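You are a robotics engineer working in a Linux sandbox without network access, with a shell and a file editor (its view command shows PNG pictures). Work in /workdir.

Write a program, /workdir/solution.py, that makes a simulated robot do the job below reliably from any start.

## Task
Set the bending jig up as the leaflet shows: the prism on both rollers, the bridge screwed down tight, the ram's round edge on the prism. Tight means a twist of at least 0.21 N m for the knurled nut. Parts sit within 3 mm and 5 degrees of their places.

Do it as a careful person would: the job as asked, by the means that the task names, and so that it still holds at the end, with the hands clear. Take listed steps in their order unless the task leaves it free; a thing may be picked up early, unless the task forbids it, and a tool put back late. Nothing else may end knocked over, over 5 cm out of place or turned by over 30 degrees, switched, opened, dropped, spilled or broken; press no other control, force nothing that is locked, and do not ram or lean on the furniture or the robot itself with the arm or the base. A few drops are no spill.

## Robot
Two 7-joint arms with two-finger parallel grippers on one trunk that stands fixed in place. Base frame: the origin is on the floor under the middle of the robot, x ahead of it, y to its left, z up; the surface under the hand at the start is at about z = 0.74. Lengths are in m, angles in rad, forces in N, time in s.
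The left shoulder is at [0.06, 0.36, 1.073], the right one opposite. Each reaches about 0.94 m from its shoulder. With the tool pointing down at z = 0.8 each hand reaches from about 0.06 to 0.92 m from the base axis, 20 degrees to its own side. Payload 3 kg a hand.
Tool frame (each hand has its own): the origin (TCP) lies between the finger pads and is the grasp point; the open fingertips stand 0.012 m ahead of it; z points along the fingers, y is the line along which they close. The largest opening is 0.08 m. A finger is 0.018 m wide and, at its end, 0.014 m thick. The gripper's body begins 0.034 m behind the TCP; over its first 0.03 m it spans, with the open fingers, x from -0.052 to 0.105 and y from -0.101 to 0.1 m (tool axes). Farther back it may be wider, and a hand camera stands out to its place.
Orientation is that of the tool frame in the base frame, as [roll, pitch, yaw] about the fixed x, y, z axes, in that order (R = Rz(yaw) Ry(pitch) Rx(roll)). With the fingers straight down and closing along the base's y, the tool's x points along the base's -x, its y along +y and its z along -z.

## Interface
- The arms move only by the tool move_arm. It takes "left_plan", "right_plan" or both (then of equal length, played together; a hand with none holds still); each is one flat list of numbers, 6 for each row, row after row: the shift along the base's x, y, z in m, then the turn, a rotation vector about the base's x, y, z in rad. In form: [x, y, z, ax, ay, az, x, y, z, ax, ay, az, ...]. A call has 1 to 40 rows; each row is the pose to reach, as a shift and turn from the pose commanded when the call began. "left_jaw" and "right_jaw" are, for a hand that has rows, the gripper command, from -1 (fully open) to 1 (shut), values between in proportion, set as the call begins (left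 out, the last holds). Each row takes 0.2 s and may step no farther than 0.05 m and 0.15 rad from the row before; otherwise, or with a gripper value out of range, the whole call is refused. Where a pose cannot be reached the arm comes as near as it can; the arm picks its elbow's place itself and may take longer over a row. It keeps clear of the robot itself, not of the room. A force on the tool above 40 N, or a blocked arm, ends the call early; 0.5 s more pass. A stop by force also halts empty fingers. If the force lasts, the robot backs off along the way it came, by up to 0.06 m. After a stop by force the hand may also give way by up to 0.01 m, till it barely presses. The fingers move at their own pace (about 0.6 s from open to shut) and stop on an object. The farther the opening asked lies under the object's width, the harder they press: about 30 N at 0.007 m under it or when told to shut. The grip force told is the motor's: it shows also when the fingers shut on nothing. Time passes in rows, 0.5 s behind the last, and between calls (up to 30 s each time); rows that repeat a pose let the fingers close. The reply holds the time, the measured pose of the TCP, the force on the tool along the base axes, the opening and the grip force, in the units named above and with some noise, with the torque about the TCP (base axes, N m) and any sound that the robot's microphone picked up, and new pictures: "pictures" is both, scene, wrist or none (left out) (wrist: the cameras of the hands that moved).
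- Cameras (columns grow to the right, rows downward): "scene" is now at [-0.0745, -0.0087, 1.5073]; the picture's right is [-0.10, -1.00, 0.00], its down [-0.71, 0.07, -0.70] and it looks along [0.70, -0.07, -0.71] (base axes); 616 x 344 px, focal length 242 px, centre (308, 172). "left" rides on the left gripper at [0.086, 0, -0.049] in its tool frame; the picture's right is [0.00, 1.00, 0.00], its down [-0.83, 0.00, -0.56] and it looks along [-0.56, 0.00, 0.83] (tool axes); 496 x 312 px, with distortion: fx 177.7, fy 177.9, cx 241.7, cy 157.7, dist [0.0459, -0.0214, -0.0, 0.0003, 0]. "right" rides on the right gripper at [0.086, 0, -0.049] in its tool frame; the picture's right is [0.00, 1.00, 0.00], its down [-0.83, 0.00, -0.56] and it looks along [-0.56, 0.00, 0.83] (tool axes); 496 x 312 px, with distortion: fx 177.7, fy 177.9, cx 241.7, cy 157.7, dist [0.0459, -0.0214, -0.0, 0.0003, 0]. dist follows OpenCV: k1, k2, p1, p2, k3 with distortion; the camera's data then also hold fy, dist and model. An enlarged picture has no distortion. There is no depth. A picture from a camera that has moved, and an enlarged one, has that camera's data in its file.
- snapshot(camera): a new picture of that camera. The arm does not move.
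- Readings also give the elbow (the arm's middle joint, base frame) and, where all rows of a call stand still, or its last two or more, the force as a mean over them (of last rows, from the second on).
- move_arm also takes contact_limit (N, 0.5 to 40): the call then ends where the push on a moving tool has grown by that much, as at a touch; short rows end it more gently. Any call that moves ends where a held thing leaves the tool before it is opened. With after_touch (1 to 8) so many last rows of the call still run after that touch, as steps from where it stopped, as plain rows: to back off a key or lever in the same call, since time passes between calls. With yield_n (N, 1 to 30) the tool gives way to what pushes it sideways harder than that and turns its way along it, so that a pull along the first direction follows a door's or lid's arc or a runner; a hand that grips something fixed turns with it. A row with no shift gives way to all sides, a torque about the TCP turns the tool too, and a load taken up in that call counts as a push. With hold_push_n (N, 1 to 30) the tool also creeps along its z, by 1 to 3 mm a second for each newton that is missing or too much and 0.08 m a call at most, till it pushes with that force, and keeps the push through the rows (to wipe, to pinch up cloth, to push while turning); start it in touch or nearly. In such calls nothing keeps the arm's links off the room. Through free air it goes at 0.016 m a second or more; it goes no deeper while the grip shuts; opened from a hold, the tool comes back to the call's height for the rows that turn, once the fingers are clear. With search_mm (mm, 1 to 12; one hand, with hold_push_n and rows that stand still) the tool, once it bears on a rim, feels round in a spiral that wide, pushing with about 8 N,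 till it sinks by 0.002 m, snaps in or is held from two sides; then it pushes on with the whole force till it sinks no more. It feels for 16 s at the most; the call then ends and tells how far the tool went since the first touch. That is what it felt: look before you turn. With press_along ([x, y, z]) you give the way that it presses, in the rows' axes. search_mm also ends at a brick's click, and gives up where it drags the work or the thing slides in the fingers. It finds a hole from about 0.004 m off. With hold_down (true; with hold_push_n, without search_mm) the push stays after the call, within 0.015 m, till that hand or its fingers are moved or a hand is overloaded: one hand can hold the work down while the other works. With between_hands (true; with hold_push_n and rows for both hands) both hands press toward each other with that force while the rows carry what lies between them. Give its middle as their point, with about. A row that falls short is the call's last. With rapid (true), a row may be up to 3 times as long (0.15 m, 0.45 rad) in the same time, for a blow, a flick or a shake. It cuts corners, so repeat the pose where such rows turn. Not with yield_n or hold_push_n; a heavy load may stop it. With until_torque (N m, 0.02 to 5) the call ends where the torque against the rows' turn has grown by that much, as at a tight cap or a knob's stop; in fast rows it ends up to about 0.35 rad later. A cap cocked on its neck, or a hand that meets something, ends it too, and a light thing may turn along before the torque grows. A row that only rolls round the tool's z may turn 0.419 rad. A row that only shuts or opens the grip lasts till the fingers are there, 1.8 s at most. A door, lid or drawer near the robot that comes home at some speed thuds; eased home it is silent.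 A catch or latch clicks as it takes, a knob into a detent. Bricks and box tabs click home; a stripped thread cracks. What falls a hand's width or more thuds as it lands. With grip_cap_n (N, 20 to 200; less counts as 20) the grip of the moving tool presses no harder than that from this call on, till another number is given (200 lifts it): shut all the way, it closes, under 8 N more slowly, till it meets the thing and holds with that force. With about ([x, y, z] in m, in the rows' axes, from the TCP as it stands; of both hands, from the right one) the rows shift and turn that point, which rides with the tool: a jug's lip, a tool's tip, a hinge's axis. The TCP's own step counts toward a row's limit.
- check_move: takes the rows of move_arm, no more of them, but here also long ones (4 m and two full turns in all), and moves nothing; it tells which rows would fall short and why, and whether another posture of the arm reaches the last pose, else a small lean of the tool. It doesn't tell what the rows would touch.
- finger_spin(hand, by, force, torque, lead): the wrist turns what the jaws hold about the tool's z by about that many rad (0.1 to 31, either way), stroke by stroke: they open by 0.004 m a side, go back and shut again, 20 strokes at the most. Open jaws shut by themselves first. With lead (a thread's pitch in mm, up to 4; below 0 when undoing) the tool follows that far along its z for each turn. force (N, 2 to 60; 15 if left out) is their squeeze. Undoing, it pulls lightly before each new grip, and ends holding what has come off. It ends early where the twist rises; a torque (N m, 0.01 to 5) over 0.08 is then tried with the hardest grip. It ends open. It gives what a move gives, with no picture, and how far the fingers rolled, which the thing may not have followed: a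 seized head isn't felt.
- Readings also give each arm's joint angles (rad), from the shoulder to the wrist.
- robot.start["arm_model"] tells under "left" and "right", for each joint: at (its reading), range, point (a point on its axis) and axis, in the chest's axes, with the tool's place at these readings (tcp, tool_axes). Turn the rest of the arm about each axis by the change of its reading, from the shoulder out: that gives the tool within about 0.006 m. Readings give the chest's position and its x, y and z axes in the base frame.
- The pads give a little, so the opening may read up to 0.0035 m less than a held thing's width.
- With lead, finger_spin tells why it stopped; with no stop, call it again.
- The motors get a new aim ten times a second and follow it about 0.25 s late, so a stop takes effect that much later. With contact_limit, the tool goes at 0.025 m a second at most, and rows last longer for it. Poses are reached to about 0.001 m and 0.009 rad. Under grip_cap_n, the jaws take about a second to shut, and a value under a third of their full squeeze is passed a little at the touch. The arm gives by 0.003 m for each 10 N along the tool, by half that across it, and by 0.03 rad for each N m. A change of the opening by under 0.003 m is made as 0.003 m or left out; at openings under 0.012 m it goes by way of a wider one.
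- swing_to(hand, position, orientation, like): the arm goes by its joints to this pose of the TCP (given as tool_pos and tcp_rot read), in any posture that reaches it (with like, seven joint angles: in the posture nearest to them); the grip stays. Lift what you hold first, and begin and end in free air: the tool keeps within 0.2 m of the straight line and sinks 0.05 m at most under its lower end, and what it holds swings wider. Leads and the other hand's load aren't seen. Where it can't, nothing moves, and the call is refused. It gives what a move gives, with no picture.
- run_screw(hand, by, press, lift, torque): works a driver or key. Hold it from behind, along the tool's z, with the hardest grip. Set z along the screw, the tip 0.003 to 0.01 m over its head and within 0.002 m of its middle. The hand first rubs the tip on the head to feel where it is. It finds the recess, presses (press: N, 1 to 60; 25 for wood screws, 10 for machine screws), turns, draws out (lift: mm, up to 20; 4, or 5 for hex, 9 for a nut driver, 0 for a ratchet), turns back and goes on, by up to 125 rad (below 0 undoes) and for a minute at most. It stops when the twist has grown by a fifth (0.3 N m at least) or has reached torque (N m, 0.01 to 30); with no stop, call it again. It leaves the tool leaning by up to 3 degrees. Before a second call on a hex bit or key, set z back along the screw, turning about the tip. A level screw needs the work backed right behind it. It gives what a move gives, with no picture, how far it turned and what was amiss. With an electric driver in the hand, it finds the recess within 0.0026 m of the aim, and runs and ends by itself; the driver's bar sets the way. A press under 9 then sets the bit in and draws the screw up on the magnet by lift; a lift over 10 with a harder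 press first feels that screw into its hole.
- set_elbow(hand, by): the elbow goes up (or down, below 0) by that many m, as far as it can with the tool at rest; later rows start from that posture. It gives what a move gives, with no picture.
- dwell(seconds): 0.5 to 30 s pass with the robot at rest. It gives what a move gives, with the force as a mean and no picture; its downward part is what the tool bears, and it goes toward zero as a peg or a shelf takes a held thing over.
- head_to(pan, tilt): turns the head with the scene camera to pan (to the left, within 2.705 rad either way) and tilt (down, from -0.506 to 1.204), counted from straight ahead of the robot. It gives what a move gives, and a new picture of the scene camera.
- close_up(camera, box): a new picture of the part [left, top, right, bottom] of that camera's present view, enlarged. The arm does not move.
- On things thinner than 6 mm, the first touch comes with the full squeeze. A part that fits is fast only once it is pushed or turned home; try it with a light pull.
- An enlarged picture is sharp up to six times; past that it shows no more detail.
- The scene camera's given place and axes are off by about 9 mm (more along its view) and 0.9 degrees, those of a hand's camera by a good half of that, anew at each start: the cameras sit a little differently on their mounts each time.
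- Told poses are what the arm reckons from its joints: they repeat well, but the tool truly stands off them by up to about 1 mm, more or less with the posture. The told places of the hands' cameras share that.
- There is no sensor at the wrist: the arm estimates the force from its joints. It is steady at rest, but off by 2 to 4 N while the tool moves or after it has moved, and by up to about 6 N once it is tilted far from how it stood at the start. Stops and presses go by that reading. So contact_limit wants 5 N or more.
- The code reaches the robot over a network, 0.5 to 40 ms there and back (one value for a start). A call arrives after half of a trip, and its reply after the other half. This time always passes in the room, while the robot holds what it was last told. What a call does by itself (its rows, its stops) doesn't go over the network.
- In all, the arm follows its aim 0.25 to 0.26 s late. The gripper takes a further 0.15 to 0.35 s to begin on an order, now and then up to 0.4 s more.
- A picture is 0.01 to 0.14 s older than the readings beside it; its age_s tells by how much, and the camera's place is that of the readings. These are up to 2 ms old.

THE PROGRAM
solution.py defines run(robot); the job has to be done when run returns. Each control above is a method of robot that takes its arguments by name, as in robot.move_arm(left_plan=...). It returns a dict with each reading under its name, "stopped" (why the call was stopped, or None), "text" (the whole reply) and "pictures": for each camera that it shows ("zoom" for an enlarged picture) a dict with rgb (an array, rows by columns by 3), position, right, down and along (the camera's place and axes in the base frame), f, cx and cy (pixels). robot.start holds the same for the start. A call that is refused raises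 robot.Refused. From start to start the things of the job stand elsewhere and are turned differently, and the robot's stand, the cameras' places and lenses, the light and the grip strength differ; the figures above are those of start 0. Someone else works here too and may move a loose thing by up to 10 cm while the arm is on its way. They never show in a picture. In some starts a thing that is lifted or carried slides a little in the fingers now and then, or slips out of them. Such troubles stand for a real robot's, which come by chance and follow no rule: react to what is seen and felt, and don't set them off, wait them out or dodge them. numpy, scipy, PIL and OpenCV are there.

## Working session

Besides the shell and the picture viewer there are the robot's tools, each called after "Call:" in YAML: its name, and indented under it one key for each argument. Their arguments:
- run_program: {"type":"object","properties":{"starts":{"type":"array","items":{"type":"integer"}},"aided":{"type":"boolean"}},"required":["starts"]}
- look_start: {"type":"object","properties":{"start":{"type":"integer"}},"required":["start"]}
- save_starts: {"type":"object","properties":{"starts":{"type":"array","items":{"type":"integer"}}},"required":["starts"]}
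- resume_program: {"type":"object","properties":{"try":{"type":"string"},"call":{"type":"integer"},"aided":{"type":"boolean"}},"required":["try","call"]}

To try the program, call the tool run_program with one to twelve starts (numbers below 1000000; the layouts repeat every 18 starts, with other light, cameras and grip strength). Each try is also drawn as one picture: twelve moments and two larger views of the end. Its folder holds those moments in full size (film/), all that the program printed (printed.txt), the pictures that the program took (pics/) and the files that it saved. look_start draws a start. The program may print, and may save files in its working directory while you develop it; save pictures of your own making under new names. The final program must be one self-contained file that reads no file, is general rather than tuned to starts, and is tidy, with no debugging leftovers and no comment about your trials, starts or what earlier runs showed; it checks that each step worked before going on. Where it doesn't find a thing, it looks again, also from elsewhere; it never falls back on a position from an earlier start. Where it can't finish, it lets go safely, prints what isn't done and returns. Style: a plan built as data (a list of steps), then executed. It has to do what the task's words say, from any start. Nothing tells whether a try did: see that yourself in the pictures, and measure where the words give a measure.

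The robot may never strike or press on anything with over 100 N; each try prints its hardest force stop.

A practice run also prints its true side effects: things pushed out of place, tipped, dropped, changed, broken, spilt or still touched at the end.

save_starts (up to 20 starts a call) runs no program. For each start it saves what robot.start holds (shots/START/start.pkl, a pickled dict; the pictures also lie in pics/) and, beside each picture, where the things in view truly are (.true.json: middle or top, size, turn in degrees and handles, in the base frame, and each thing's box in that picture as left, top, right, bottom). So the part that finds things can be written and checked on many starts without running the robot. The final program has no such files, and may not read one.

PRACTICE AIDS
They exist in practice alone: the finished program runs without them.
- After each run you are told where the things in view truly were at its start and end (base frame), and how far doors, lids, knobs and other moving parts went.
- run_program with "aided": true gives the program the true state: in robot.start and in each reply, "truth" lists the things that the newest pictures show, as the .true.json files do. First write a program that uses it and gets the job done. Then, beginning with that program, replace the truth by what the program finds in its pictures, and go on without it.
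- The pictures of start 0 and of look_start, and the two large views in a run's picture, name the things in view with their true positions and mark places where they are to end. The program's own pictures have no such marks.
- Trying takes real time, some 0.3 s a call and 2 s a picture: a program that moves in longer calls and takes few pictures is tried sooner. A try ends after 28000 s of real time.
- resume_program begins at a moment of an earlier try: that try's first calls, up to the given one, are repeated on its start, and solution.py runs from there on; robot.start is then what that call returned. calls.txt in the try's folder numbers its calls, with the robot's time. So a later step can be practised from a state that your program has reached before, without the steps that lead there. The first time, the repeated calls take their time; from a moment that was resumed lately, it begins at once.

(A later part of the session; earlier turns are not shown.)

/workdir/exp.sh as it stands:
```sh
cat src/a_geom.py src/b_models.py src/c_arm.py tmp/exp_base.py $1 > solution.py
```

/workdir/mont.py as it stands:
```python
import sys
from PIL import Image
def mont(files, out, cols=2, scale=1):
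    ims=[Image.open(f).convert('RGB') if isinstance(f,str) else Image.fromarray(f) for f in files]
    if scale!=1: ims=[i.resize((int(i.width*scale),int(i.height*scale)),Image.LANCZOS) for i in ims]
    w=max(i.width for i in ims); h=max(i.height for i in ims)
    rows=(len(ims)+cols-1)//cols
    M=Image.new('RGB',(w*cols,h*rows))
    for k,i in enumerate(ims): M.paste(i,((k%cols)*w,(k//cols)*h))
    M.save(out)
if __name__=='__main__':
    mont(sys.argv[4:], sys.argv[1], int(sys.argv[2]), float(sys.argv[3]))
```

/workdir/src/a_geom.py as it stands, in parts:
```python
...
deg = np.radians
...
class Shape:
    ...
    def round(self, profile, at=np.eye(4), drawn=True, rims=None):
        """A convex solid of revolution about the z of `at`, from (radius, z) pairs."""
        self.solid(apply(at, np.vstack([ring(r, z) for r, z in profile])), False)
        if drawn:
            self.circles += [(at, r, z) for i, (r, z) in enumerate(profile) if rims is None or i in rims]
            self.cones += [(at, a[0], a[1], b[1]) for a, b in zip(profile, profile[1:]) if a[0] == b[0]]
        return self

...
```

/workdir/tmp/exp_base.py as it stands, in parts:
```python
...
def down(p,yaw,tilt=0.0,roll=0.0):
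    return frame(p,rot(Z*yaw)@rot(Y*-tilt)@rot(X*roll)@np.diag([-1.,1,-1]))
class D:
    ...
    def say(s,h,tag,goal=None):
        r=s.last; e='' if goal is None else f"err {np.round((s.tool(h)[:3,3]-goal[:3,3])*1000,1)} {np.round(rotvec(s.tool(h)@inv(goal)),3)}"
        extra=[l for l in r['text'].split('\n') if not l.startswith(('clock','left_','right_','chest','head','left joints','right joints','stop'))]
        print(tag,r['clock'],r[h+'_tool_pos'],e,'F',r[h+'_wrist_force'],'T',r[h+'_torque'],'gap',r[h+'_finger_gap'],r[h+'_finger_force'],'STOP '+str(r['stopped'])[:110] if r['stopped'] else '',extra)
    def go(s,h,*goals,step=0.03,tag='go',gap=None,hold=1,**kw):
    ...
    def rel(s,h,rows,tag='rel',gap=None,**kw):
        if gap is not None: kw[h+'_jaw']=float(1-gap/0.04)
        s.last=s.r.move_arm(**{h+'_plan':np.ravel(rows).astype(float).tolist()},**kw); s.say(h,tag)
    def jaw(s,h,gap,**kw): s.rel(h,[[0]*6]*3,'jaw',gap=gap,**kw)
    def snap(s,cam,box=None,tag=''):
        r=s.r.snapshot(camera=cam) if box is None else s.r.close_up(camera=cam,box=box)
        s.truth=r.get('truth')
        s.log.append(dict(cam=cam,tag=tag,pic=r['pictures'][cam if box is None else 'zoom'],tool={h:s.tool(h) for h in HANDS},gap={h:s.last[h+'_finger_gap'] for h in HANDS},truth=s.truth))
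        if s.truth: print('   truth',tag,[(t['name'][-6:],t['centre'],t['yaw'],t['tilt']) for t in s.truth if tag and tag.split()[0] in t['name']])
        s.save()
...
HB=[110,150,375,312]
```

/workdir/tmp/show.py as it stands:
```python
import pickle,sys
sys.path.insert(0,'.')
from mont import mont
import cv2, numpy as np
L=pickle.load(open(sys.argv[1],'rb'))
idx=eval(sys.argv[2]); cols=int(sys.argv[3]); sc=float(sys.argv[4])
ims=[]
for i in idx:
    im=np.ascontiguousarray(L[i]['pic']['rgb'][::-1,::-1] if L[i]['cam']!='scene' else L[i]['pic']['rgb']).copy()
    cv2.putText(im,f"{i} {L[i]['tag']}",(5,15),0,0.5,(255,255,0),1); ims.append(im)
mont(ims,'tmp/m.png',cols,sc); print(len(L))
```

Call:
run_program:
  starts: [9,0]
  aided: true

```text
start 9: the program ran to its end; ended at 53 s after 33 calls; force stops 0; side effects: none; picture: runs/009_start9/film.png
truly, at the start (base frame, m): support roller middle [0.7, 0.343, 0.761], turned -90.0 degrees; support roller middle [0.7, 0.282, 0.761], turned -90.0 degrees; concrete prism middle [0.629, -0.151, 0.76], turned 98.0 degrees; blue bridge middle [0.804, -0.114, 0.749], turned -96.0 degrees; loading ram middle [0.529, -0.093, 0.75], turned -45.0 degrees; knurled nut middle [0.587, 0.162, 0.747], turned 35.0 degrees; knurled nut middle [0.609, 0.412, 0.747], turned -28.0 degrees; wooden holder middle [0.743, -0.2, 0.754], turned -90.0 degrees; bending jig base middle [0.708, 0.09, 0.81], turned -90.0 degrees; parts board middle [0.735, 0.312, 0.75], turned -90.0 degrees
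truly, at the end (base frame, m): support roller middle [0.7, 0.343, 0.761], turned -90.0 degrees; support roller middle [0.7, 0.282, 0.761], turned -90.0 degrees; concrete prism middle [0.629, -0.151, 0.76], turned 98.0 degrees; blue bridge middle [0.708, 0.09, 0.854], turned -90.0 degrees; loading ram middle [0.708, 0.09, 0.839], turned 90.0 degrees; knurled nut middle [0.587, 0.162, 0.747], turned 35.0 degrees; knurled nut middle [0.609, 0.412, 0.747], turned -28.0 degrees; bending jig base middle [0.708, 0.09, 0.81], turned -90.0 degrees; parts board middle [0.735, 0.312, 0.75], turned -90.0 degrees; leaflet middle [0.994, 0.112, 0.873], turned -89.0 degrees; wooden holder middle [0.743, -0.2, 0.754], turned -90.0 degrees
, 0.8616] err [-0.2  0.   3.3] [-0.004 -0.002 -0.002] F [-1.6, -1.7, 5.1] T [0.0, 0.07, 0.09] gap 0.032 32.2  []
jaw 21.8 [0.7077, 0.09, 0.8616]  F [-0.4, -0.5, 0.7] T [0.05, -0.16, 0.0] gap 0.0499 0.1  []
go 23.7 [0.7084, 0.0898, 0.9383] err [ 0.4 -0.2 -3. ] [ 0.006 -0.    -0.002] F [0.4, -0.3, -0.1] T [0.01, 0.09, -0.2] gap 0.0499 0.1  []
   truth bridge set [('bridge', [0.708, 0.09, 0.854], -90.0, 0)]
go 26.2 [0.5498, -0.1006, 0.9499] err [-0.2 -0.6 -0.1] [ 0.005 -0.002 -0.002] F [-0.9, -0.7, -0.4] T [0.15, -0.11, -0.14] gap 0.0499 0.0  []
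go 29.0 [0.5452, -0.1075, 0.8594] err [ 0.4  1.3 -0.6] [-0.007 -0.002  0.   ] F [-1.1, -0.5, 1.1] T [0.09, -0.21, -0.02] gap 0.0647 0.1  []
go 33.9 [0.5443, -0.11, 0.7542] err [-0.5 -1.2  0.2] [ 0.001 -0.001  0.   ] F [-0.5, -0.4, 0.9] T [-0.11, -0.14, -0.19] gap 0.0647 0.0  []
   truth ram at [('ng ram', [0.529, -0.093, 0.75], -45.0, 84)]
jaw 35.5 [0.5441, -0.1092, 0.7542]  F [0.1, -0.9, 0.8] T [-0.06, -0.08, -0.12] gap 0.0441 31.7  []
   truth ram gripped [('ng ram', [0.528, -0.093, 0.75], -46.0, 84)]
go 37.3 [0.5452, -0.1092, 0.8] err [ 0.4 -0.4  0. ] [ 0.    -0.002  0.   ] F [-1.1, 1.3, -3.6] T [-0.17, -0.32, -0.09] gap 0.0441 32.0  []
   truth ram lifted [('ng ram', [0.529, -0.093, 0.795], -46.0, 84)]
go 39.0 [0.5438, -0.1084, 0.9302] err [-1.   0.4  0.2] [ 0.    -0.002  0.   ] F [-0.7, -0.4, -3.3] T [-0.09, -0.1, -0.28] gap 0.0441 31.8  []
   truth ram high [('ng ram', [0.528, -0.092, 0.925], -46.0, 84)]
q [0.15619858 0.87869961 0.35333956 1.44267055 1.55550292 1.03512263
 0.82313033]
swing 45.8 [0.7087, 0.0897, 0.9498] err [ 0.7 -0.3 -0.2] [-0.    -0.     0.002] F [0.9, -1.5, -4.6] T [0.08, 0.03, 0.03] gap 0.0441 32.2  []
[0.14, 0.885, 0.377, 1.44, 1.538, 1.025, 0.826]
   truth ram turned [('ng ram', [0.709, 0.092, 0.926], 90.0, 1)]
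   truth ram turned [('ng ram', [0.709, 0.092, 0.926], 90.0, 1)]
go 46.8 [0.7073, 0.0899, 0.9447] err [-0.7 -0.1 -0.3] [-0.    -0.001 -0.   ] F [1.3, -0.7, -3.8] T [-0.01, 0.13, 0.1] gap 0.0441 32.1  []
   truth ram above [('ng ram', [0.707, 0.093, 0.921], 90.0, 1)]
go 51.4 [0.7085, 0.0888, 0.8883] err [ 0.5 -1.2  0.3] [-0.003  0.001  0.002] F [-0.9, -5.7, -1.8] T [-0.12, 0.22, -0.04] gap 0.0441 32.1  []
   truth ram in [('ng ram', [0.709, 0.091, 0.865], 90.0, 2)]
   truth ram in [('ng ram', [0.709, 0.091, 0.865], 90.0, 2)]
jaw 53.4 [0.7083, 0.0887, 0.8883]  F [0.0, -0.9, -1.0] T [-0.01, 0.15, -0.14] gap 0.0511 0.0  []
   truth ram let go [('ng ram', [0.708, 0.09, 0.839], 90.0, 0)]

start 0: the program ran to its end; ended at 168 s after 33 calls; force stops 0; side effects: none; picture: runs/009_start0/film.png
truly, at the start (base frame, m): support roller middle [0.646, 0.282, 0.761], turned -101.0 degrees; support roller middle [0.635, 0.222, 0.761], turned -101.0 degrees; concrete prism middle [0.63, -0.34, 0.76], turned 69.0 degrees; blue bridge middle [0.751, -0.205, 0.749], turned 106.0 degrees; loading ram middle [0.535, -0.081, 0.75], turned -71.0 degrees; knurled nut middle [0.53, 0.081, 0.747], turned -88.0 degrees; knurled nut middle [0.815, 0.137, 0.747], turned 62.0 degrees; parts board middle [0.675, 0.245, 0.75], turned -101.0 degrees; wooden holder middle [0.793, -0.3, 0.754], turned -90.0 degrees; bending jig base middle [0.758, -0.01, 0.81], turned -90.0 degrees
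truly, at the end (base frame, m): support roller middle [0.635, 0.222, 0.761], turned -101.0 degrees; concrete prism middle [0.63, -0.34, 0.76], turned 69.0 degrees; blue bridge middle [0.758, -0.01, 0.854], turned 90.0 degrees; loading ram middle [0.535, -0.081, 0.75], turned -71.0 degrees; knurled nut middle [0.806, -0.01, 0.873], turned 6.0 degrees; knurled nut middle [0.815, 0.137, 0.747], turned 62.0 degrees; bending jig base middle [0.758, -0.01, 0.81], turned -90.0 degrees; leaflet middle [0.997, 0.013, 0.873], turned -104.0 degrees; wooden holder middle [0.793, -0.3, 0.754], turned -90.0 degrees; parts board middle [0.675, 0.245, 0.75], turned -101.0 degrees
8.0, 0), ('ed nut', [0.815, 0.137, 0.747], 62.0, 0)]
jaw 37.8 [0.5295, 0.0818, 0.7559]  F [-0.1, -1.3, 1.2] T [0.08, -0.05, 0.16] gap 0.0272 30.2  []
go 39.7 [0.5308, 0.0814, 0.9304] err [0.8 0.4 0.4] [ 0.001  0.002 -0.001] F [0.6, 0.1, 0.2] T [-0.07, 0.09, 0.02] gap 0.0272 30.3  []
go 41.9 [0.7061, 0.0395, 0.9248] err [ 0.1 -0.5 -0.7] [-0.    -0.002  0.005] F [-0.1, -0.3, -0.5] T [0.06, -0.06, 0.0] gap 0.0272 30.6  []
go 43.4 [0.8051, -0.0103, 0.915] err [-0.9 -0.3 -0.5] [-0.    -0.002 -0.004] F [-0.9, -1.5, -0.6] T [0.01, 0.0, 0.02] gap 0.0272 29.8  []
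   truth nut above [('ed nut', [0.805, -0.011, 0.907], -114.0, 0), ('ed nut', [0.815, 0.137, 0.747], 62.0, 0)]
[0.389, 1.1, 0.157, 0.791, -0.157, 1.084, 0.054]
touch 50.2 [0.8062, -0.0096, 0.8864] err [-0.8 -0.6  2.9] [-0.001  0.002 -0.004] F [-3.9, 1.5, 1.3] T [-0.06, 0.01, 0.21] gap 0.0272 29.9 STOP stopped in row 31 (left hand): the force on the tool changed by as much as was asked; the commanded pose now l []
jaw 52.2 [0.8062, -0.0096, 0.8865]  F [0.9, 0.5, 1.0] T [-0.07, 0.0, 0.22] gap 0.0422 0.0  []
   truth nut on [('ed nut', [0.806, -0.01, 0.878], -113.0, 0), ('ed nut', [0.815, 0.137, 0.747], 62.0, 0)]
spin 59.1 [0.8067, -0.01, 0.8861]  F [1.0, -0.5, 0.3] T [-0.04, -0.11, 0.12] gap 0.0424 0.0  ['fingers rolled: 0.995', 'strokes: 1']
[0.335, 1.162, 0.281, 0.77, -0.286, 1.063, -0.911] [2.997, 0.096, 1.677]
   truth nut spun [('ed nut', [0.806, -0.01, 0.878], -160.0, 0), ('ed nut', [0.815, 0.137, 0.747], 62.0, 0)]
spin 66.1 [0.8042, -0.0102, 0.886]  F [0.8, -0.2, 0.0] T [-0.02, 0.1, 0.04] gap 0.0425 0.1  ['fingers rolled: 0.995', 'strokes: 1']
[0.283, 1.164, 0.396, 0.792, -0.41, 1.068, -1.864] [2.985, -0.073, 0.695]
   truth nut spun [('ed nut', [0.806, -0.01, 0.878], 143.0, 0), ('ed nut', [0.815, 0.137, 0.747], 62.0, 0)]
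spin 95.0 [0.8055, -0.009, 0.8853]  F [0.5, -0.8, -0.2] T [-0.01, -0.09, 0.06] gap 0.0425 0.1  ['fingers rolled: 6.004', 'strokes: 3']
[0.314, 1.141, 0.307, 0.819, -0.311, 1.035, -1.614] [2.962, -0.021, 0.97]
   truth nut spun [('ed nut', [0.806, -0.01, 0.876], 160.0, 0), ('ed nut', [0.815, 0.137, 0.747], 62.0, 0)]
spin 167.7 [0.8037, -0.0096, 0.8973]  F [1.6, -1.8, 0.3] T [0.06, 0.12, -0.02] gap 0.043 0.1 STOP it turns too hard, or the strokes slip, at about 0.16 N m ['fingers rolled: 14.94', 'strokes: 8']
[0.424, 1.091, 0.073, 0.85, -0.068, 1.021, -0.271] [3.093, 0.176, 2.384]
   truth nut spun [('ed nut', [0.806, -0.01, 0.873], 6.0, 0), ('ed nut', [0.815, 0.137, 0.747], 62.0, 0)]
```

```bash
cd /workdir; cat > tmp/e4.py <<'E'
def run(robot):
    d=D(robot); h='left'
    for by in (1.0,3.0,3.0,1.0):
        d.last=robot.finger_spin(hand=h,by=by,lead=1.25,torque=0.3); d.say(h,'spin'); print(d.last[h+'_joint angles'],d.last[h+'_tcp_rot']); print(d.last['text'][-500:]); d.snap(h,HB,'nut spun')
        if d.last['stopped']: break
    d.last=robot.finger_spin(hand=h,by=1,lead=1.25,torque=0.3); d.say(h,'spin');print(d.last['text'][-500:]); d.snap(h,HB,'nut spun')
E
sh exp.sh tmp/e4.py
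```

```text
(no output)
```

Call:
resume_program:
  try: "runs/007_start10"
  call: 75
  aided: true

```text
start 10: the program ran to its end; ended at 358 s after 10 calls; force stops 0; side effects: none; picture: runs/010_start10/film.png
truly, at the start (base frame, m): support roller middle [0.645, 0.287, 0.761], turned -103.0 degrees; support roller middle [0.632, 0.227, 0.761], turned -103.0 degrees; concrete prism middle [0.498, -0.177, 0.76], turned 72.0 degrees; blue bridge middle [0.633, -0.182, 0.749], turned 80.0 degrees; loading ram middle [0.668, -0.413, 0.75], turned 95.0 degrees; knurled nut middle [0.462, 0.264, 0.747], turned -79.0 degrees; knurled nut middle [0.712, 0.119, 0.747], turned -12.0 degrees; parts board middle [0.673, 0.249, 0.75], turned -103.0 degrees; wooden holder middle [0.693, -0.3, 0.754], turned -90.0 degrees; bending jig base middle [0.658, -0.01, 0.81], turned -90.0 degrees; leaflet middle [0.91, 0.015, 0.873], turned -94.0 degrees
truly, at the end (base frame, m): support roller middle [0.658, 0.04, 0.78], turned -90.0 degrees; support roller middle [0.658, -0.06, 0.78], turned -90.0 degrees; concrete prism middle [0.456, -0.111, 0.76], turned 73.0 degrees; blue bridge middle [0.658, -0.01, 0.854], turned 90.0 degrees; loading ram middle [0.668, -0.413, 0.75], turned 95.0 degrees; knurled nut middle [0.61, -0.01, 0.87], turned -98.0 degrees; knurled nut middle [0.712, 0.119, 0.747], turned -12.0 degrees; bending jig base middle [0.658, -0.01, 0.81], turned -90.0 degrees; leaflet middle [0.91, 0.015, 0.873], turned -94.0 degrees; parts board middle [0.673, 0.251, 0.75], turned -103.0 degrees; wooden holder middle [0.693, -0.3, 0.754], turned -90.0 degrees
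s: 3
   truth nut spun [('ed nut', [0.61, -0.01, 0.87], -97.0, 0), ('ed nut', [0.712, 0.119, 0.747], -12.0, 0)]
spin 329.2 [0.6095, -0.0102, 0.8806]  F [-1.3, 0.7, 1.4] T [-0.08, -0.08, -0.09] gap 0.0428 0.0  ['fingers rolled: 3.002', 'strokes: 3']
[-0.075, 0.744, 0.773, 1.744, -0.635, 0.908, -3.089] [-3.142, -0.014, -0.914]
4999, -0.35, 1.0003]
right_tcp_rot: [-3.136, 0.003, 3.136]
right_wrist_force: [-0.4, -0.9, -1.0]
right_mean force: [-0.44, -0.91, -0.94]
right_torque: [0.09, -0.08, 0.02]
right_finger_gap: 0.0496
right_finger_force: 0.1
right_joint angles: [0.216, -0.232, -0.19, 2.522, -0.065, 0.846, 0.079]
right_elbow: [0.0701, -0.374, 1.3989]
chest position: [-0.0001, 0.0001, 1.0729]
chest axes: [[1.0, 0.0, 0.0], [0.0, 1.0, 0.0], [0.0, 0.0, 1.0]]
head pan, tilt: [-0.042, 0.833]
fingers rolled: 3.002
strokes: 3
   truth nut spun [('ed nut', [0.61, -0.01, 0.87], -97.0, 0), ('ed nut', [0.712, 0.119, 0.747], -12.0, 0)]
spin 343.7 [0.6094, -0.0097, 0.8811]  F [0.3, 1.6, -0.2] T [-0.17, 0.09, 0.1] gap 0.0414 0.1  ['fingers rolled: 0.995', 'strokes: 1']
[-0.103, 0.761, 0.808, 1.742, -0.665, 0.922, -3.288] [3.141, -0.016, -1.129]
.4999, -0.35, 1.0003]
right_tcp_rot: [-3.136, 0.003, 3.136]
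right_wrist_force: [-0.5, -0.9, -0.9]
right_mean force: [-0.53, -0.88, -0.97]
right_torque: [0.1, -0.14, 0.03]
right_finger_gap: 0.0496
right_finger_force: 0.1
right_joint angles: [0.216, -0.232, -0.19, 2.522, -0.065, 0.846, 0.079]
right_elbow: [0.0701, -0.374, 1.3989]
chest position: [-0.0001, 0.0001, 1.0729]
chest axes: [[1.0, 0.0, 0.0], [0.0, 1.0, 0.0], [0.0, 0.0, 1.0]]
head pan, tilt: [-0.042, 0.833]
fingers rolled: 0.995
strokes: 1
   truth nut spun [('ed nut', [0.61, -0.01, 0.87], -98.0, 0), ('ed nut', [0.712, 0.119, 0.747], -12.0, 0)]
spin 358.1 [0.6092, -0.0094, 0.8814]  F [-0.5, 1.6, -0.8] T [-0.22, -0.01, -0.11] gap 0.0424 0.1  ['fingers rolled: 0.995', 'strokes: 1']
: [0.4999, -0.35, 1.0003]
right_tcp_rot: [-3.136, 0.003, 3.136]
right_wrist_force: [0.1, -0.6, -0.5]
right_mean force: [0.12, -0.6, -0.5]
right_torque: [0.11, -0.1, 0.01]
right_finger_gap: 0.0496
right_finger_force: 0.1
right_joint angles: [0.216, -0.232, -0.19, 2.522, -0.065, 0.846, 0.079]
right_elbow: [0.0701, -0.374, 1.3989]
chest position: [-0.0001, 0.0001, 1.0729]
chest axes: [[1.0, 0.0, 0.0], [0.0, 1.0, 0.0], [0.0, 0.0, 1.0]]
head pan, tilt: [-0.042, 0.833]
fingers rolled: 0.995
strokes: 1
   truth nut spun [('ed nut', [0.61, -0.01, 0.87], -98.0, 0), ('ed nut', [0.712, 0.119, 0.747], -12.0, 0)]
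```

```bash
cd /workdir; grep -E "^spin|truth|^\[" runs/010_start10/printed.txt | cut -c1-250; cat runs/010_start10/calls.txt | tail -12; python tmp/show.py runs/010_start10/log.pkl "[0,1,2,4]" 2 1.3;  python tmp/show.py runs/009_start9/log.pkl "[3,5,7,8,9,10,11,12]" 3 1
```

```text
spin 278.0 [0.61, -0.0108, 0.8803]  F [-1.2, 2.0, 0.4] T [-0.27, 0.03, -0.21] gap 0.0425 0.1  ['fingers rolled: 0.995', 'strokes: 1']
[-0.106, 0.773, 0.819, 1.733, -0.679, 0.932, -3.344] [-3.141, -0.012, -1.192]
   truth nut spun [('ed nut', [0.61, -0.01, 0.87], -96.0, 0), ('ed nut', [0.712, 0.119, 0.747], -12.0, 0)]
spin 303.9 [0.6102, -0.0108, 0.8804]  F [-0.1, 1.9, 0.3] T [-0.32, 0.14, -0.07] gap 0.0432 0.0  ['fingers rolled: 3.002', 'strokes: 3']
[-0.091, 0.757, 0.794, 1.738, -0.656, 0.918, -3.215] [-3.142, -0.014, -1.051]
   truth nut spun [('ed nut', [0.61, -0.01, 0.87], -97.0, 0), ('ed nut', [0.712, 0.119, 0.747], -12.0, 0)]
spin 329.2 [0.6095, -0.0102, 0.8806]  F [-1.3, 0.7, 1.4] T [-0.08, -0.08, -0.09] gap 0.0428 0.0  ['fingers rolled: 3.002', 'strokes: 3']
[-0.075, 0.744, 0.773, 1.744, -0.635, 0.908, -3.089] [-3.142, -0.014, -0.914]
   truth nut spun [('ed nut', [0.61, -0.01, 0.87], -97.0, 0), ('ed nut', [0.712, 0.119, 0.747], -12.0, 0)]
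spin 343.7 [0.6094, -0.0097, 0.8811]  F [0.3, 1.6, -0.2] T [-0.17, 0.09, 0.1] gap 0.0414 0.1  ['fingers rolled: 0.995', 'strokes: 1']
[-0.103, 0.761, 0.808, 1.742, -0.665, 0.922, -3.288] [3.141, -0.016, -1.129]
   truth nut spun [('ed nut', [0.61, -0.01, 0.87], -98.0, 0), ('ed nut', [0.712, 0.119, 0.747], -12.0, 0)]
spin 358.1 [0.6092, -0.0094, 0.8814]  F [-0.5, 1.6, -0.8] T [-0.22, -0.01, -0.11] gap 0.0424 0.1  ['fingers rolled: 0.995', 'strokes: 1']
   truth nut spun [('ed nut', [0.61, -0.01, 0.87], -98.0, 0), ('ed nut', [0.712, 0.119, 0.747], -12.0, 0)]
74 199.9 s close_up
75 263.9 s finger_spin
76 278.0 s finger_spin
77 278.1 s close_up
78 303.9 s finger_spin
79 303.9 s close_up
80 329.2 s finger_spin
81 329.2 s close_up
82 343.7 s finger_spin
83 343.7 s close_up
84 358.1 s finger_spin
85 358.1 s close_up
5
13
```

View /workdir/tmp/m.png

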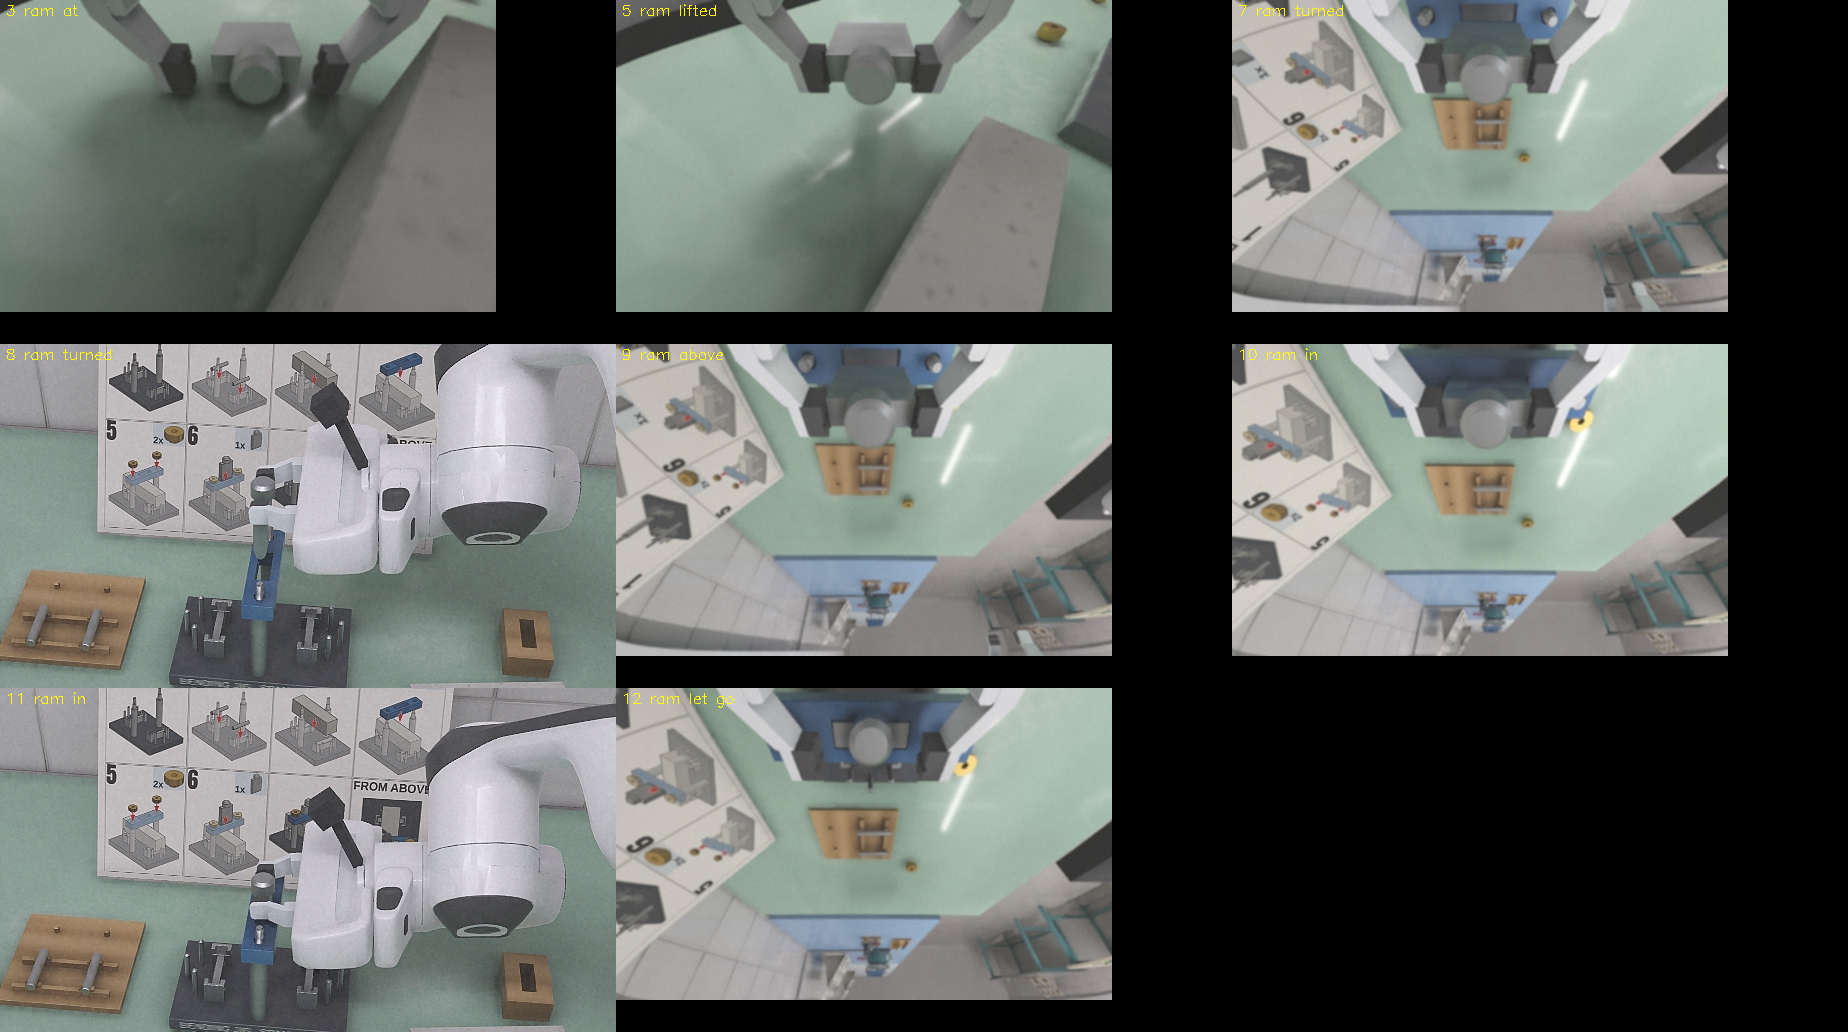

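```bash
cd /workdir; cat > tmp/e4.py <<'E'
def run(robot):
    d=D(robot); h='left'; p=np.array([0.61,-0.01,0.8795])
    d.go(h,down(p,deg(-150)),down(p,deg(-90)),down(p,deg(0))); d.jaw(h,0); d.snap(h,HB,'nut gripped')
    for i in range(10):
        d.rel(h,[[0,0,0,0,0,-0.03]],'twist')
        if i%2: d.snap(h,HB,'nut')
    d.rel(h,[[0,0,0,0,0,0]]*4,'rest')
    d.rel(h,[[0,0,0,0,0,-0.05*i] for i in range(1,11)],'long'); d.snap(h,HB,'nut')
    d.jaw(h,0.04); d.go(h,down(p,deg(0))); d.jaw(h,0);
    d.rel(h,[[0,0,0,0,0,-0.02*i] for i in range(1,21)],'until',until_torque=0.25); d.snap(h,HB,'nut')
    d.jaw(h,0.04); d.go(h,down(p,deg(0))); d.jaw(h,0);
    for i in range(6):
        d.rel(h,[[0,0,0,0,0,0.04]],'undo')
    d.snap(h,HB,'nut')
    d.rel(h,[[0,0,0,0,0,0.1*i] for i in range(1,11)],'undo long'); d.snap(h,HB,'nut')
    for i in range(3):
        d.rel(h,[[0,0,0,0,0,-0.04]],'free')
    d.rel(h,[[0,0,0,0,0,-0.1*i] for i in range(1,21)],'until',until_torque=0.25); d.snap(h,HB,'nut')
    d.rel(h,[[0,0,0,0,0,0.1*i] for i in range(1,21)],'undo long'); d.snap(h,HB,'nut')
    d.rel(h,[[0,0,0,0,0,-0.4*i] for i in range(1,8)],'until fast',until_torque=0.25); d.snap(h,HB,'nut')
E
sed -i "s/'F',r\[h+'_wrist_force'\]/'yaw',round(r[h+'_tcp_rot'][2],3),'F',r[h+'_wrist_force']/" tmp/exp_base.py; sh exp.sh tmp/e4.py
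```

```text
(no output)
```

Call:
resume_program:
  try: "runs/007_start10"
  call: 75
  aided: true

```text
start 10: the program ran to its end; ended at 313 s after 47 calls; force stops 0; side effects: jig nut0 is still touched; picture: runs/011_start10/film.png
truly, at the start (base frame, m): support roller middle [0.645, 0.287, 0.761], turned -103.0 degrees; support roller middle [0.632, 0.227, 0.761], turned -103.0 degrees; concrete prism middle [0.498, -0.177, 0.76], turned 72.0 degrees; blue bridge middle [0.633, -0.182, 0.749], turned 80.0 degrees; loading ram middle [0.668, -0.413, 0.75], turned 95.0 degrees; knurled nut middle [0.462, 0.264, 0.747], turned -79.0 degrees; knurled nut middle [0.712, 0.119, 0.747], turned -12.0 degrees; parts board middle [0.673, 0.249, 0.75], turned -103.0 degrees; wooden holder middle [0.693, -0.3, 0.754], turned -90.0 degrees; bending jig base middle [0.658, -0.01, 0.81], turned -90.0 degrees; leaflet middle [0.91, 0.015, 0.873], turned -94.0 degrees
truly, at the end (base frame, m): support roller middle [0.658, 0.041, 0.78], turned -90.0 degrees; support roller middle [0.658, -0.059, 0.78], turned -90.0 degrees; concrete prism middle [0.456, -0.111, 0.76], turned 73.0 degrees; blue bridge middle [0.658, -0.01, 0.854], turned 90.0 degrees; loading ram middle [0.668, -0.413, 0.75], turned 95.0 degrees; knurled nut middle [0.61, -0.01, 0.87], turned -101.0 degrees; knurled nut middle [0.712, 0.119, 0.747], turned -12.0 degrees; bending jig base middle [0.658, -0.01, 0.81], turned -90.0 degrees; leaflet middle [0.91, 0.015, 0.873], turned -94.0 degrees; parts board middle [0.673, 0.251, 0.75], turned -103.0 degrees; wooden holder middle [0.693, -0.3, 0.754], turned -90.0 degrees
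-0.2, 1.7] T [0.07, 0.02, -0.12] gap 0.0396 0.1  []
go 292.7 [0.6102, -0.0104, 0.879] err [ 0.2 -0.4 -0.5] [-0.002  0.002 -0.004] yaw 3.138 F [-1.2, 0.5, 1.5] T [-0.06, -0.01, -0.09] gap 0.0396 0.0  []
jaw 294.2 [0.6103, -0.0103, 0.8791]  yaw 3.14 F [-1.6, 0.7, 1.7] T [0.04, -0.09, -0.05] gap 0.0265 38.3  []
undo 294.9 [0.6102, -0.0103, 0.8791]  yaw -3.112 F [-0.9, 0.5, 0.4] T [0.0, 0.02, -0.27] gap 0.0265 37.8  []
undo 295.6 [0.6101, -0.0103, 0.8791]  yaw -3.077 F [-0.8, 1.7, 0.7] T [-0.11, 0.01, -0.4] gap 0.0265 37.9  []
undo 296.4 [0.6101, -0.0102, 0.8791]  yaw -3.035 F [-0.1, 0.9, -0.3] T [-0.21, -0.04, -0.49] gap 0.0265 37.8  []
undo 297.1 [0.6101, -0.0102, 0.8791]  yaw -2.995 F [0.7, -0.1, -0.1] T [0.02, 0.16, -0.32] gap 0.0265 37.9  []
undo 297.8 [0.6101, -0.0102, 0.8791]  yaw -2.953 F [-1.1, 3.3, 0.9] T [-0.4, -0.03, -0.16] gap 0.0265 38.2  []
undo 298.5 [0.6101, -0.0102, 0.8791]  yaw -2.906 F [2.4, -0.3, 0.0] T [-0.29, 0.04, -0.16] gap 0.0265 38.1  []
   truth nut [('ed nut', [0.61, -0.01, 0.87], -94.0, 0), ('ed nut', [0.712, 0.119, 0.747], -12.0, 0)]
undo long 301.1 [0.6095, -0.0095, 0.8792]  yaw -1.903 F [0.5, 0.7, -0.3] T [0.0, 0.11, -0.01] gap 0.0265 37.6  []
   truth nut [('ed nut', [0.61, -0.01, 0.871], -36.0, 0), ('ed nut', [0.712, 0.119, 0.747], -12.0, 0)]
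free 301.8 [0.6095, -0.0095, 0.8792]  yaw -1.944 F [0.2, 1.4, -0.2] T [-0.22, 0.11, -0.13] gap 0.0265 38.2  []
free 302.6 [0.6095, -0.0095, 0.8792]  yaw -1.981 F [1.5, 1.0, 0.7] T [-0.19, 0.18, -0.16] gap 0.0265 38.1  []
free 303.3 [0.6096, -0.0095, 0.8792]  yaw -2.019 F [0.1, 1.8, 2.1] T [-0.27, 0.12, 0.03] gap 0.0265 38.2  []
until 306.1 [0.6099, -0.01, 0.8791]  yaw -3.013 F [0.2, 1.7, 0.3] T [-0.07, 0.01, -0.26] gap 0.0265 38.5 STOP stopped in row 11 (left hand): the torque grew by the amount asked; the commanded pose is now the measured one []
   truth nut [('ed nut', [0.61, -0.01, 0.87], -97.0, 0), ('ed nut', [0.712, 0.119, 0.747], -12.0, 0)]
undo long 310.7 [0.609, -0.0093, 0.8797]  yaw -1.007 F [-4.0, 6.4, 0.4] T [-0.21, 0.51, -0.12] gap 0.0266 38.0  []
   truth nut [('ed nut', [0.61, -0.01, 0.871], 17.0, 0), ('ed nut', [0.712, 0.119, 0.747], -12.0, 0)]
until fast 312.6 [0.6104, -0.0099, 0.8795]  yaw -3.044 F [2.2, 2.2, 1.0] T [-0.24, 0.44, -0.04] gap 0.0266 38.2 STOP stopped in row 7 (left hand): the torque grew by the amount asked; the commanded pose is now the measured one []
   truth nut [('ed nut', [0.61, -0.01, 0.87], -101.0, 0), ('ed nut', [0.712, 0.119, 0.747], -12.0, 0)]
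```

```bash
cd /workdir; cut -c1-230 runs/011_start10/printed.txt
```

```text
go 271.2 [0.6101, -0.0101, 0.8799] err [ 0.1 -0.1  0.4] [ 0.004  0.002 -0.002] yaw 3.14 F [-0.2, 0.4, 0.1] T [-0.2, -0.05, -0.11] gap 0.0413 0.1  []
jaw 272.8 [0.61, -0.0104, 0.8799]  yaw 3.141 F [-0.1, -2.4, -0.4] T [-0.2, -0.04, -0.05] gap 0.027 37.9  []
   truth nut gripped [('ed nut', [0.61, -0.01, 0.87], -96.0, 0), ('ed nut', [0.712, 0.119, 0.747], -12.0, 0)]
twist 273.5 [0.61, -0.0104, 0.8799]  yaw 3.121 F [-0.2, -3.7, 0.2] T [-0.13, 0.03, 0.19] gap 0.027 38.4  []
twist 274.2 [0.6103, -0.0104, 0.8799]  yaw 3.091 F [0.5, -4.2, 0.4] T [-0.12, 0.14, 0.13] gap 0.0271 38.3  []
   truth nut [('ed nut', [0.61, -0.01, 0.87], -97.0, 0), ('ed nut', [0.712, 0.119, 0.747], -12.0, 0)]
twist 275.0 [0.61, -0.0104, 0.8799]  yaw 3.063 F [0.3, -3.2, -0.2] T [-0.28, 0.23, 0.17] gap 0.0271 38.4  []
twist 275.7 [0.6101, -0.0104, 0.8799]  yaw 3.03 F [0.9, -2.7, 0.2] T [-0.3, 0.06, 0.15] gap 0.0271 38.4  []
   truth nut [('ed nut', [0.61, -0.01, 0.87], -98.0, 0), ('ed nut', [0.712, 0.119, 0.747], -12.0, 0)]
twist 276.4 [0.6102, -0.0105, 0.8799]  yaw 2.997 F [-0.5, -0.7, -0.5] T [-0.33, 0.05, 0.0] gap 0.0272 38.2  []
twist 277.1 [0.61, -0.0105, 0.8799]  yaw 2.965 F [-0.3, -1.5, 0.5] T [-0.19, 0.16, -0.06] gap 0.0271 37.8  []
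   truth nut [('ed nut', [0.61, -0.01, 0.87], -98.0, 0), ('ed nut', [0.712, 0.119, 0.747], -12.0, 0)]
twist 277.9 [0.6098, -0.0104, 0.8799]  yaw 2.937 F [-0.4, -3.2, 0.3] T [0.02, 0.2, 0.13] gap 0.0271 38.2  []
twist 278.6 [0.6097, -0.0104, 0.88]  yaw 2.906 F [0.1, -3.3, 0.5] T [0.07, 0.16, -0.05] gap 0.0271 37.7  []
   truth nut [('ed nut', [0.61, -0.01, 0.87], -98.0, 0), ('ed nut', [0.712, 0.119, 0.747], -12.0, 0)]
twist 279.4 [0.6097, -0.0104, 0.88]  yaw 2.871 F [1.3, -4.5, 0.5] T [0.1, 0.23, 0.01] gap 0.0269 38.5  []
twist 280.1 [0.6098, -0.0104, 0.8798]  yaw 2.847 F [1.4, -3.3, 1.7] T [0.11, 0.12, -0.04] gap 0.0268 37.8  []
   truth nut [('ed nut', [0.61, -0.01, 0.87], -98.0, 0), ('ed nut', [0.712, 0.119, 0.747], -12.0, 0)]
rest 281.4 [0.6097, -0.0103, 0.8798]  yaw 2.838 F [1.3, -3.8, 1.1] T [0.3, 0.08, -0.23] gap 0.0268 38.2  []
long 284.0 [0.6096, -0.0102, 0.8799]  yaw 2.344 F [-4.0, -2.2, 1.3] T [0.05, -0.07, -0.02] gap 0.0271 38.1  []
   truth nut [('ed nut', [0.61, -0.01, 0.87], -103.0, 0), ('ed nut', [0.712, 0.119, 0.747], -12.0, 0)]
jaw 286.0 [0.6096, -0.0102, 0.8799]  yaw 2.344 F [-0.8, 0.9, 1.6] T [0.06, 0.0, -0.15] gap 0.0401 0.1  []
go 287.9 [0.61, -0.0092, 0.879] err [ 0.   0.8 -0.5] [-0.002 -0.     0.001] yaw -3.141 F [1.0, 0.6, 2.8] T [-0.03, 0.23, 0.03] gap 0.0401 0.1  []
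jaw 289.4 [0.61, -0.0103, 0.879]  yaw -3.141 F [0.5, -2.4, 3.5] T [-0.07, 0.23, -0.01] gap 0.0265 38.2  []
until 290.4 [0.6103, -0.0103, 0.879]  yaw 3.13 F [-1.5, -1.6, 1.7] T [0.16, -0.04, -0.1] gap 0.0266 37.9 STOP stopped in row 3 (left hand): the torque grew by the amount asked; the commanded pose is now the measured one []
   truth nut [('ed nut', [0.61, -0.01, 0.87], -103.0, 0), ('ed nut', [0.712, 0.119, 0.747], -12.0, 0)]
jaw 291.8 [0.6103, -0.0103, 0.879]  yaw 3.13 F [-1.2, -0.2, 1.7] T [0.07, 0.02, -0.12] gap 0.0396 0.1  []
go 292.7 [0.6102, -0.0104, 0.879] err [ 0.2 -0.4 -0.5] [-0.002  0.002 -0.004] yaw 3.138 F [-1.2, 0.5, 1.5] T [-0.06, -0.01, -0.09] gap 0.0396 0.0  []
jaw 294.2 [0.6103, -0.0103, 0.8791]  yaw 3.14 F [-1.6, 0.7, 1.7] T [0.04, -0.09, -0.05] gap 0.0265 38.3  []
undo 294.9 [0.6102, -0.0103, 0.8791]  yaw -3.112 F [-0.9, 0.5, 0.4] T [0.0, 0.02, -0.27] gap 0.0265 37.8  []
undo 295.6 [0.6101, -0.0103, 0.8791]  yaw -3.077 F [-0.8, 1.7, 0.7] T [-0.11, 0.01, -0.4] gap 0.0265 37.9  []
undo 296.4 [0.6101, -0.0102, 0.8791]  yaw -3.035 F [-0.1, 0.9, -0.3] T [-0.21, -0.04, -0.49] gap 0.0265 37.8  []
undo 297.1 [0.6101, -0.0102, 0.8791]  yaw -2.995 F [0.7, -0.1, -0.1] T [0.02, 0.16, -0.32] gap 0.0265 37.9  []
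undo 297.8 [0.6101, -0.0102, 0.8791]  yaw -2.953 F [-1.1, 3.3, 0.9] T [-0.4, -0.03, -0.16] gap 0.0265 38.2  []
undo 298.5 [0.6101, -0.0102, 0.8791]  yaw -2.906 F [2.4, -0.3, 0.0] T [-0.29, 0.04, -0.16] gap 0.0265 38.1  []
   truth nut [('ed nut', [0.61, -0.01, 0.87], -94.0, 0), ('ed nut', [0.712, 0.119, 0.747], -12.0, 0)]
undo long 301.1 [0.6095, -0.0095, 0.8792]  yaw -1.903 F [0.5, 0.7, -0.3] T [0.0, 0.11, -0.01] gap 0.0265 37.6  []
   truth nut [('ed nut', [0.61, -0.01, 0.871], -36.0, 0), ('ed nut', [0.712, 0.119, 0.747], -12.0, 0)]
free 301.8 [0.6095, -0.0095, 0.8792]  yaw -1.944 F [0.2, 1.4, -0.2] T [-0.22, 0.11, -0.13] gap 0.0265 38.2  []
free 302.6 [0.6095, -0.0095, 0.8792]  yaw -1.981 F [1.5, 1.0, 0.7] T [-0.19, 0.18, -0.16] gap 0.0265 38.1  []
free 303.3 [0.6096, -0.0095, 0.8792]  yaw -2.019 F [0.1, 1.8, 2.1] T [-0.27, 0.12, 0.03] gap 0.0265 38.2  []
until 306.1 [0.6099, -0.01, 0.8791]  yaw -3.013 F [0.2, 1.7, 0.3] T [-0.07, 0.01, -0.26] gap 0.0265 38.5 STOP stopped in row 11 (left hand): the torque grew by the amount asked; the commanded pose is now the measured one []
   truth nut [('ed nut', [0.61, -0.01, 0.87], -97.0, 0), ('ed nut', [0.712, 0.119, 0.747], -12.0, 0)]
undo long 310.7 [0.609, -0.0093, 0.8797]  yaw -1.007 F [-4.0, 6.4, 0.4] T [-0.21, 0.51, -0.12] gap 0.0266 38.0  []
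   truth nut [('ed nut', [0.61, -0.01, 0.871], 17.0, 0), ('ed nut', [0.712, 0.119, 0.747], -12.0, 0)]
until fast 312.6 [0.6104, -0.0099, 0.8795]  yaw -3.044 F [2.2, 2.2, 1.0] T [-0.24, 0.44, -0.04] gap 0.0266 38.2 STOP stopped in row 7 (left hand): the torque grew by the amount asked; the commanded pose is now the measured one []
   truth nut [('ed nut', [0.61, -0.01, 0.87], -101.0, 0), ('ed nut', [0.712, 0.119, 0.747], -12.0, 0)]
```

```bash
cd /workdir; cat > tmp/e4.py <<'E'
def run(robot):
    d=D(robot); h='left'; p=np.array([0.61,-0.01,0.8795])
    def series(tag,n,step):
        out=[]
        for i in range(n):
            d.last=r=robot.move_arm(left_plan=[0,0,0,0,0,step]); out.append((r[h+'_joint angles'][6],r[h+'_torque'][2],r[h+'_finger_gap']))
        out=np.array(out); print(tag,'q7',out[0,0],out[-1,0],'mean',out[:,1].mean().round(3),'\n  T',out[:,1].tolist(),'\n  gap',np.round(out[:,2]*1e4).astype(int).tolist())
    d.go(h,down(p,deg(-150)),down(p,deg(-90)),down(p,deg(0)))
    series('open',20,-0.04); series('open back',20,0.04); series('open',20,-0.04); d.go(h,down(p,0))
    d.jaw(h,0); series('shut',20,-0.04); d.snap(h,HB,'nut'); series('shut',20,-0.04); d.snap(h,HB,'nut')
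    d.jaw(h,0.04); d.go(h,down(p,deg(0))); d.jaw(h,0);
    d.rel(h,[[0,0,0,0,0,-0.1*i] for i in range(1,21)],'long'); d.snap(h,HB,'nut')
    d.jaw(h,0.04); d.go(h,down(p,deg(0))); d.jaw(h,0);
    d.rel(h,[[0,0,0,0,0,-0.4*i] for i in range(1,6)],'fast'); d.snap(h,HB,'nut')
    d.jaw(h,0.04); d.go(h,down(p,deg(0))); d.jaw(h,0);
    for k in range(4):
        series('undo',4,0.02); d.snap(h,HB,'nut')
E
sh exp.sh tmp/e4.py
```

```text
(no output)
```

Call:
resume_program:
  try: "runs/007_start10"
  call: 75
  aided: true

```text
start 10: the program ran to its end; ended at 384 s after 138 calls; force stops 0; side effects: jig nut0 is still touched; picture: runs/012_start10/film.png
truly, at the start (base frame, m): support roller middle [0.645, 0.287, 0.761], turned -103.0 degrees; support roller middle [0.632, 0.227, 0.761], turned -103.0 degrees; concrete prism middle [0.498, -0.177, 0.76], turned 72.0 degrees; blue bridge middle [0.633, -0.182, 0.749], turned 80.0 degrees; loading ram middle [0.668, -0.413, 0.75], turned 95.0 degrees; knurled nut middle [0.462, 0.264, 0.747], turned -79.0 degrees; knurled nut middle [0.712, 0.119, 0.747], turned -12.0 degrees; parts board middle [0.673, 0.249, 0.75], turned -103.0 degrees; wooden holder middle [0.693, -0.3, 0.754], turned -90.0 degrees; bending jig base middle [0.658, -0.01, 0.81], turned -90.0 degrees; leaflet middle [0.91, 0.015, 0.873], turned -94.0 degrees
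truly, at the end (base frame, m): support roller middle [0.658, 0.041, 0.78], turned -90.0 degrees; support roller middle [0.658, -0.059, 0.78], turned -90.0 degrees; concrete prism middle [0.456, -0.111, 0.76], turned 73.0 degrees; blue bridge middle [0.658, -0.01, 0.854], turned 90.0 degrees; loading ram middle [0.668, -0.413, 0.75], turned 95.0 degrees; knurled nut middle [0.61, -0.01, 0.87], turned -90.0 degrees; knurled nut middle [0.712, 0.119, 0.747], turned -12.0 degrees; bending jig base middle [0.658, -0.01, 0.81], turned -90.0 degrees; leaflet middle [0.91, 0.015, 0.873], turned -94.0 degrees; parts board middle [0.673, 0.251, 0.75], turned -103.0 degrees; wooden holder middle [0.693, -0.3, 0.754], turned -90.0 degrees
71, 269, 267, 266, 266, 265, 266, 267, 268, 270, 271, 272, 272, 271, 270, 269, 267, 266, 265, 265]
   truth nut [('ed nut', [0.61, -0.01, 0.87], -105.0, 0), ('ed nut', [0.712, 0.119, 0.747], -12.0, 0)]
jaw 348.5 [0.6093, -0.0103, 0.8791]  yaw 1.553 F [-0.5, 3.1, 0.3] T [-0.31, 0.1, -0.03] gap 0.0395 0.1  []
go 351.6 [0.611, -0.0092, 0.8792] err [ 1.   0.8 -0.3] [-0.001  0.005 -0.013] yaw 3.129 F [0.6, -0.7, -0.2] T [0.12, 0.26, -0.17] gap 0.0395 0.0  []
jaw 353.2 [0.6107, -0.0101, 0.8794]  yaw 3.129 F [-0.1, -3.2, 0.3] T [0.05, 0.24, -0.06] gap 0.0265 37.9  []
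long 357.7 [0.6099, -0.0088, 0.8792]  yaw 1.135 F [-3.8, 1.8, 4.1] T [0.18, 0.18, -0.12] gap 0.0267 38.1  []
   truth nut [('ed nut', [0.61, -0.01, 0.87], -105.0, 0), ('ed nut', [0.712, 0.119, 0.747], -12.0, 0)]
jaw 359.0 [0.6109, -0.0097, 0.8792]  yaw 1.133 F [0.1, -1.4, 1.3] T [0.26, 0.21, -0.11] gap 0.0397 0.0  []
go 362.8 [0.6096, -0.0099, 0.8797] err [-0.4  0.1  0.2] [-0.002 -0.     0.001] yaw -3.141 F [0.6, 2.9, 0.9] T [-0.43, -0.04, -0.08] gap 0.0397 0.1  []
jaw 364.3 [0.6096, -0.0098, 0.8798]  yaw 3.14 F [0.1, 3.8, 1.4] T [-0.56, -0.07, 0.04] gap 0.0265 38.2  []
fast 365.8 [0.6092, -0.0101, 0.88]  yaw 1.133 F [-2.2, 0.7, 1.1] T [-0.06, 0.19, -0.15] gap 0.0269 38.1  []
   truth nut [('ed nut', [0.61, -0.01, 0.87], -106.0, 0), ('ed nut', [0.712, 0.119, 0.747], -12.0, 0)]
jaw 367.1 [0.6098, -0.0097, 0.8793]  yaw 1.142 F [0.4, 1.8, 0.3] T [-0.14, 0.18, -0.19] gap 0.0398 0.1  []
go 370.9 [0.6102, -0.0101, 0.8802] err [ 0.2 -0.1  0.7] [-0.002 -0.005 -0.001] yaw 3.141 F [0.6, 1.1, 1.7] T [-0.16, 0.24, -0.16] gap 0.0398 0.1  []
jaw 372.4 [0.6101, -0.0099, 0.8801]  yaw 3.141 F [1.4, 1.3, 1.7] T [-0.26, 0.2, -0.23] gap 0.0265 37.6  []
undo q7 0.637 0.686 mean -0.57 
  T [-0.53, -0.58, -0.52, -0.65] 
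  gap [265, 265, 266, 266]
   truth nut [('ed nut', [0.61, -0.01, 0.87], -105.0, 0), ('ed nut', [0.712, 0.119, 0.747], -12.0, 0)]
undo q7 0.707 0.764 mean -0.415 
  T [-0.48, -0.48, -0.36, -0.34] 
  gap [266, 266, 266, 266]
   truth nut [('ed nut', [0.61, -0.01, 0.87], -100.0, 0), ('ed nut', [0.712, 0.119, 0.747], -12.0, 0)]
undo q7 0.785 0.843 mean -0.4 
  T [-0.39, -0.47, -0.42, -0.32] 
  gap [266, 266, 266, 266]
   truth nut [('ed nut', [0.61, -0.01, 0.87], -95.0, 0), ('ed nut', [0.712, 0.119, 0.747], -12.0, 0)]
undo q7 0.864 0.922 mean -0.26 
  T [-0.25, -0.28, -0.28, -0.23] 
  gap [266, 266, 266, 266]
   truth nut [('ed nut', [0.61, -0.01, 0.87], -90.0, 0), ('ed nut', [0.712, 0.119, 0.747], -12.0, 0)]
```

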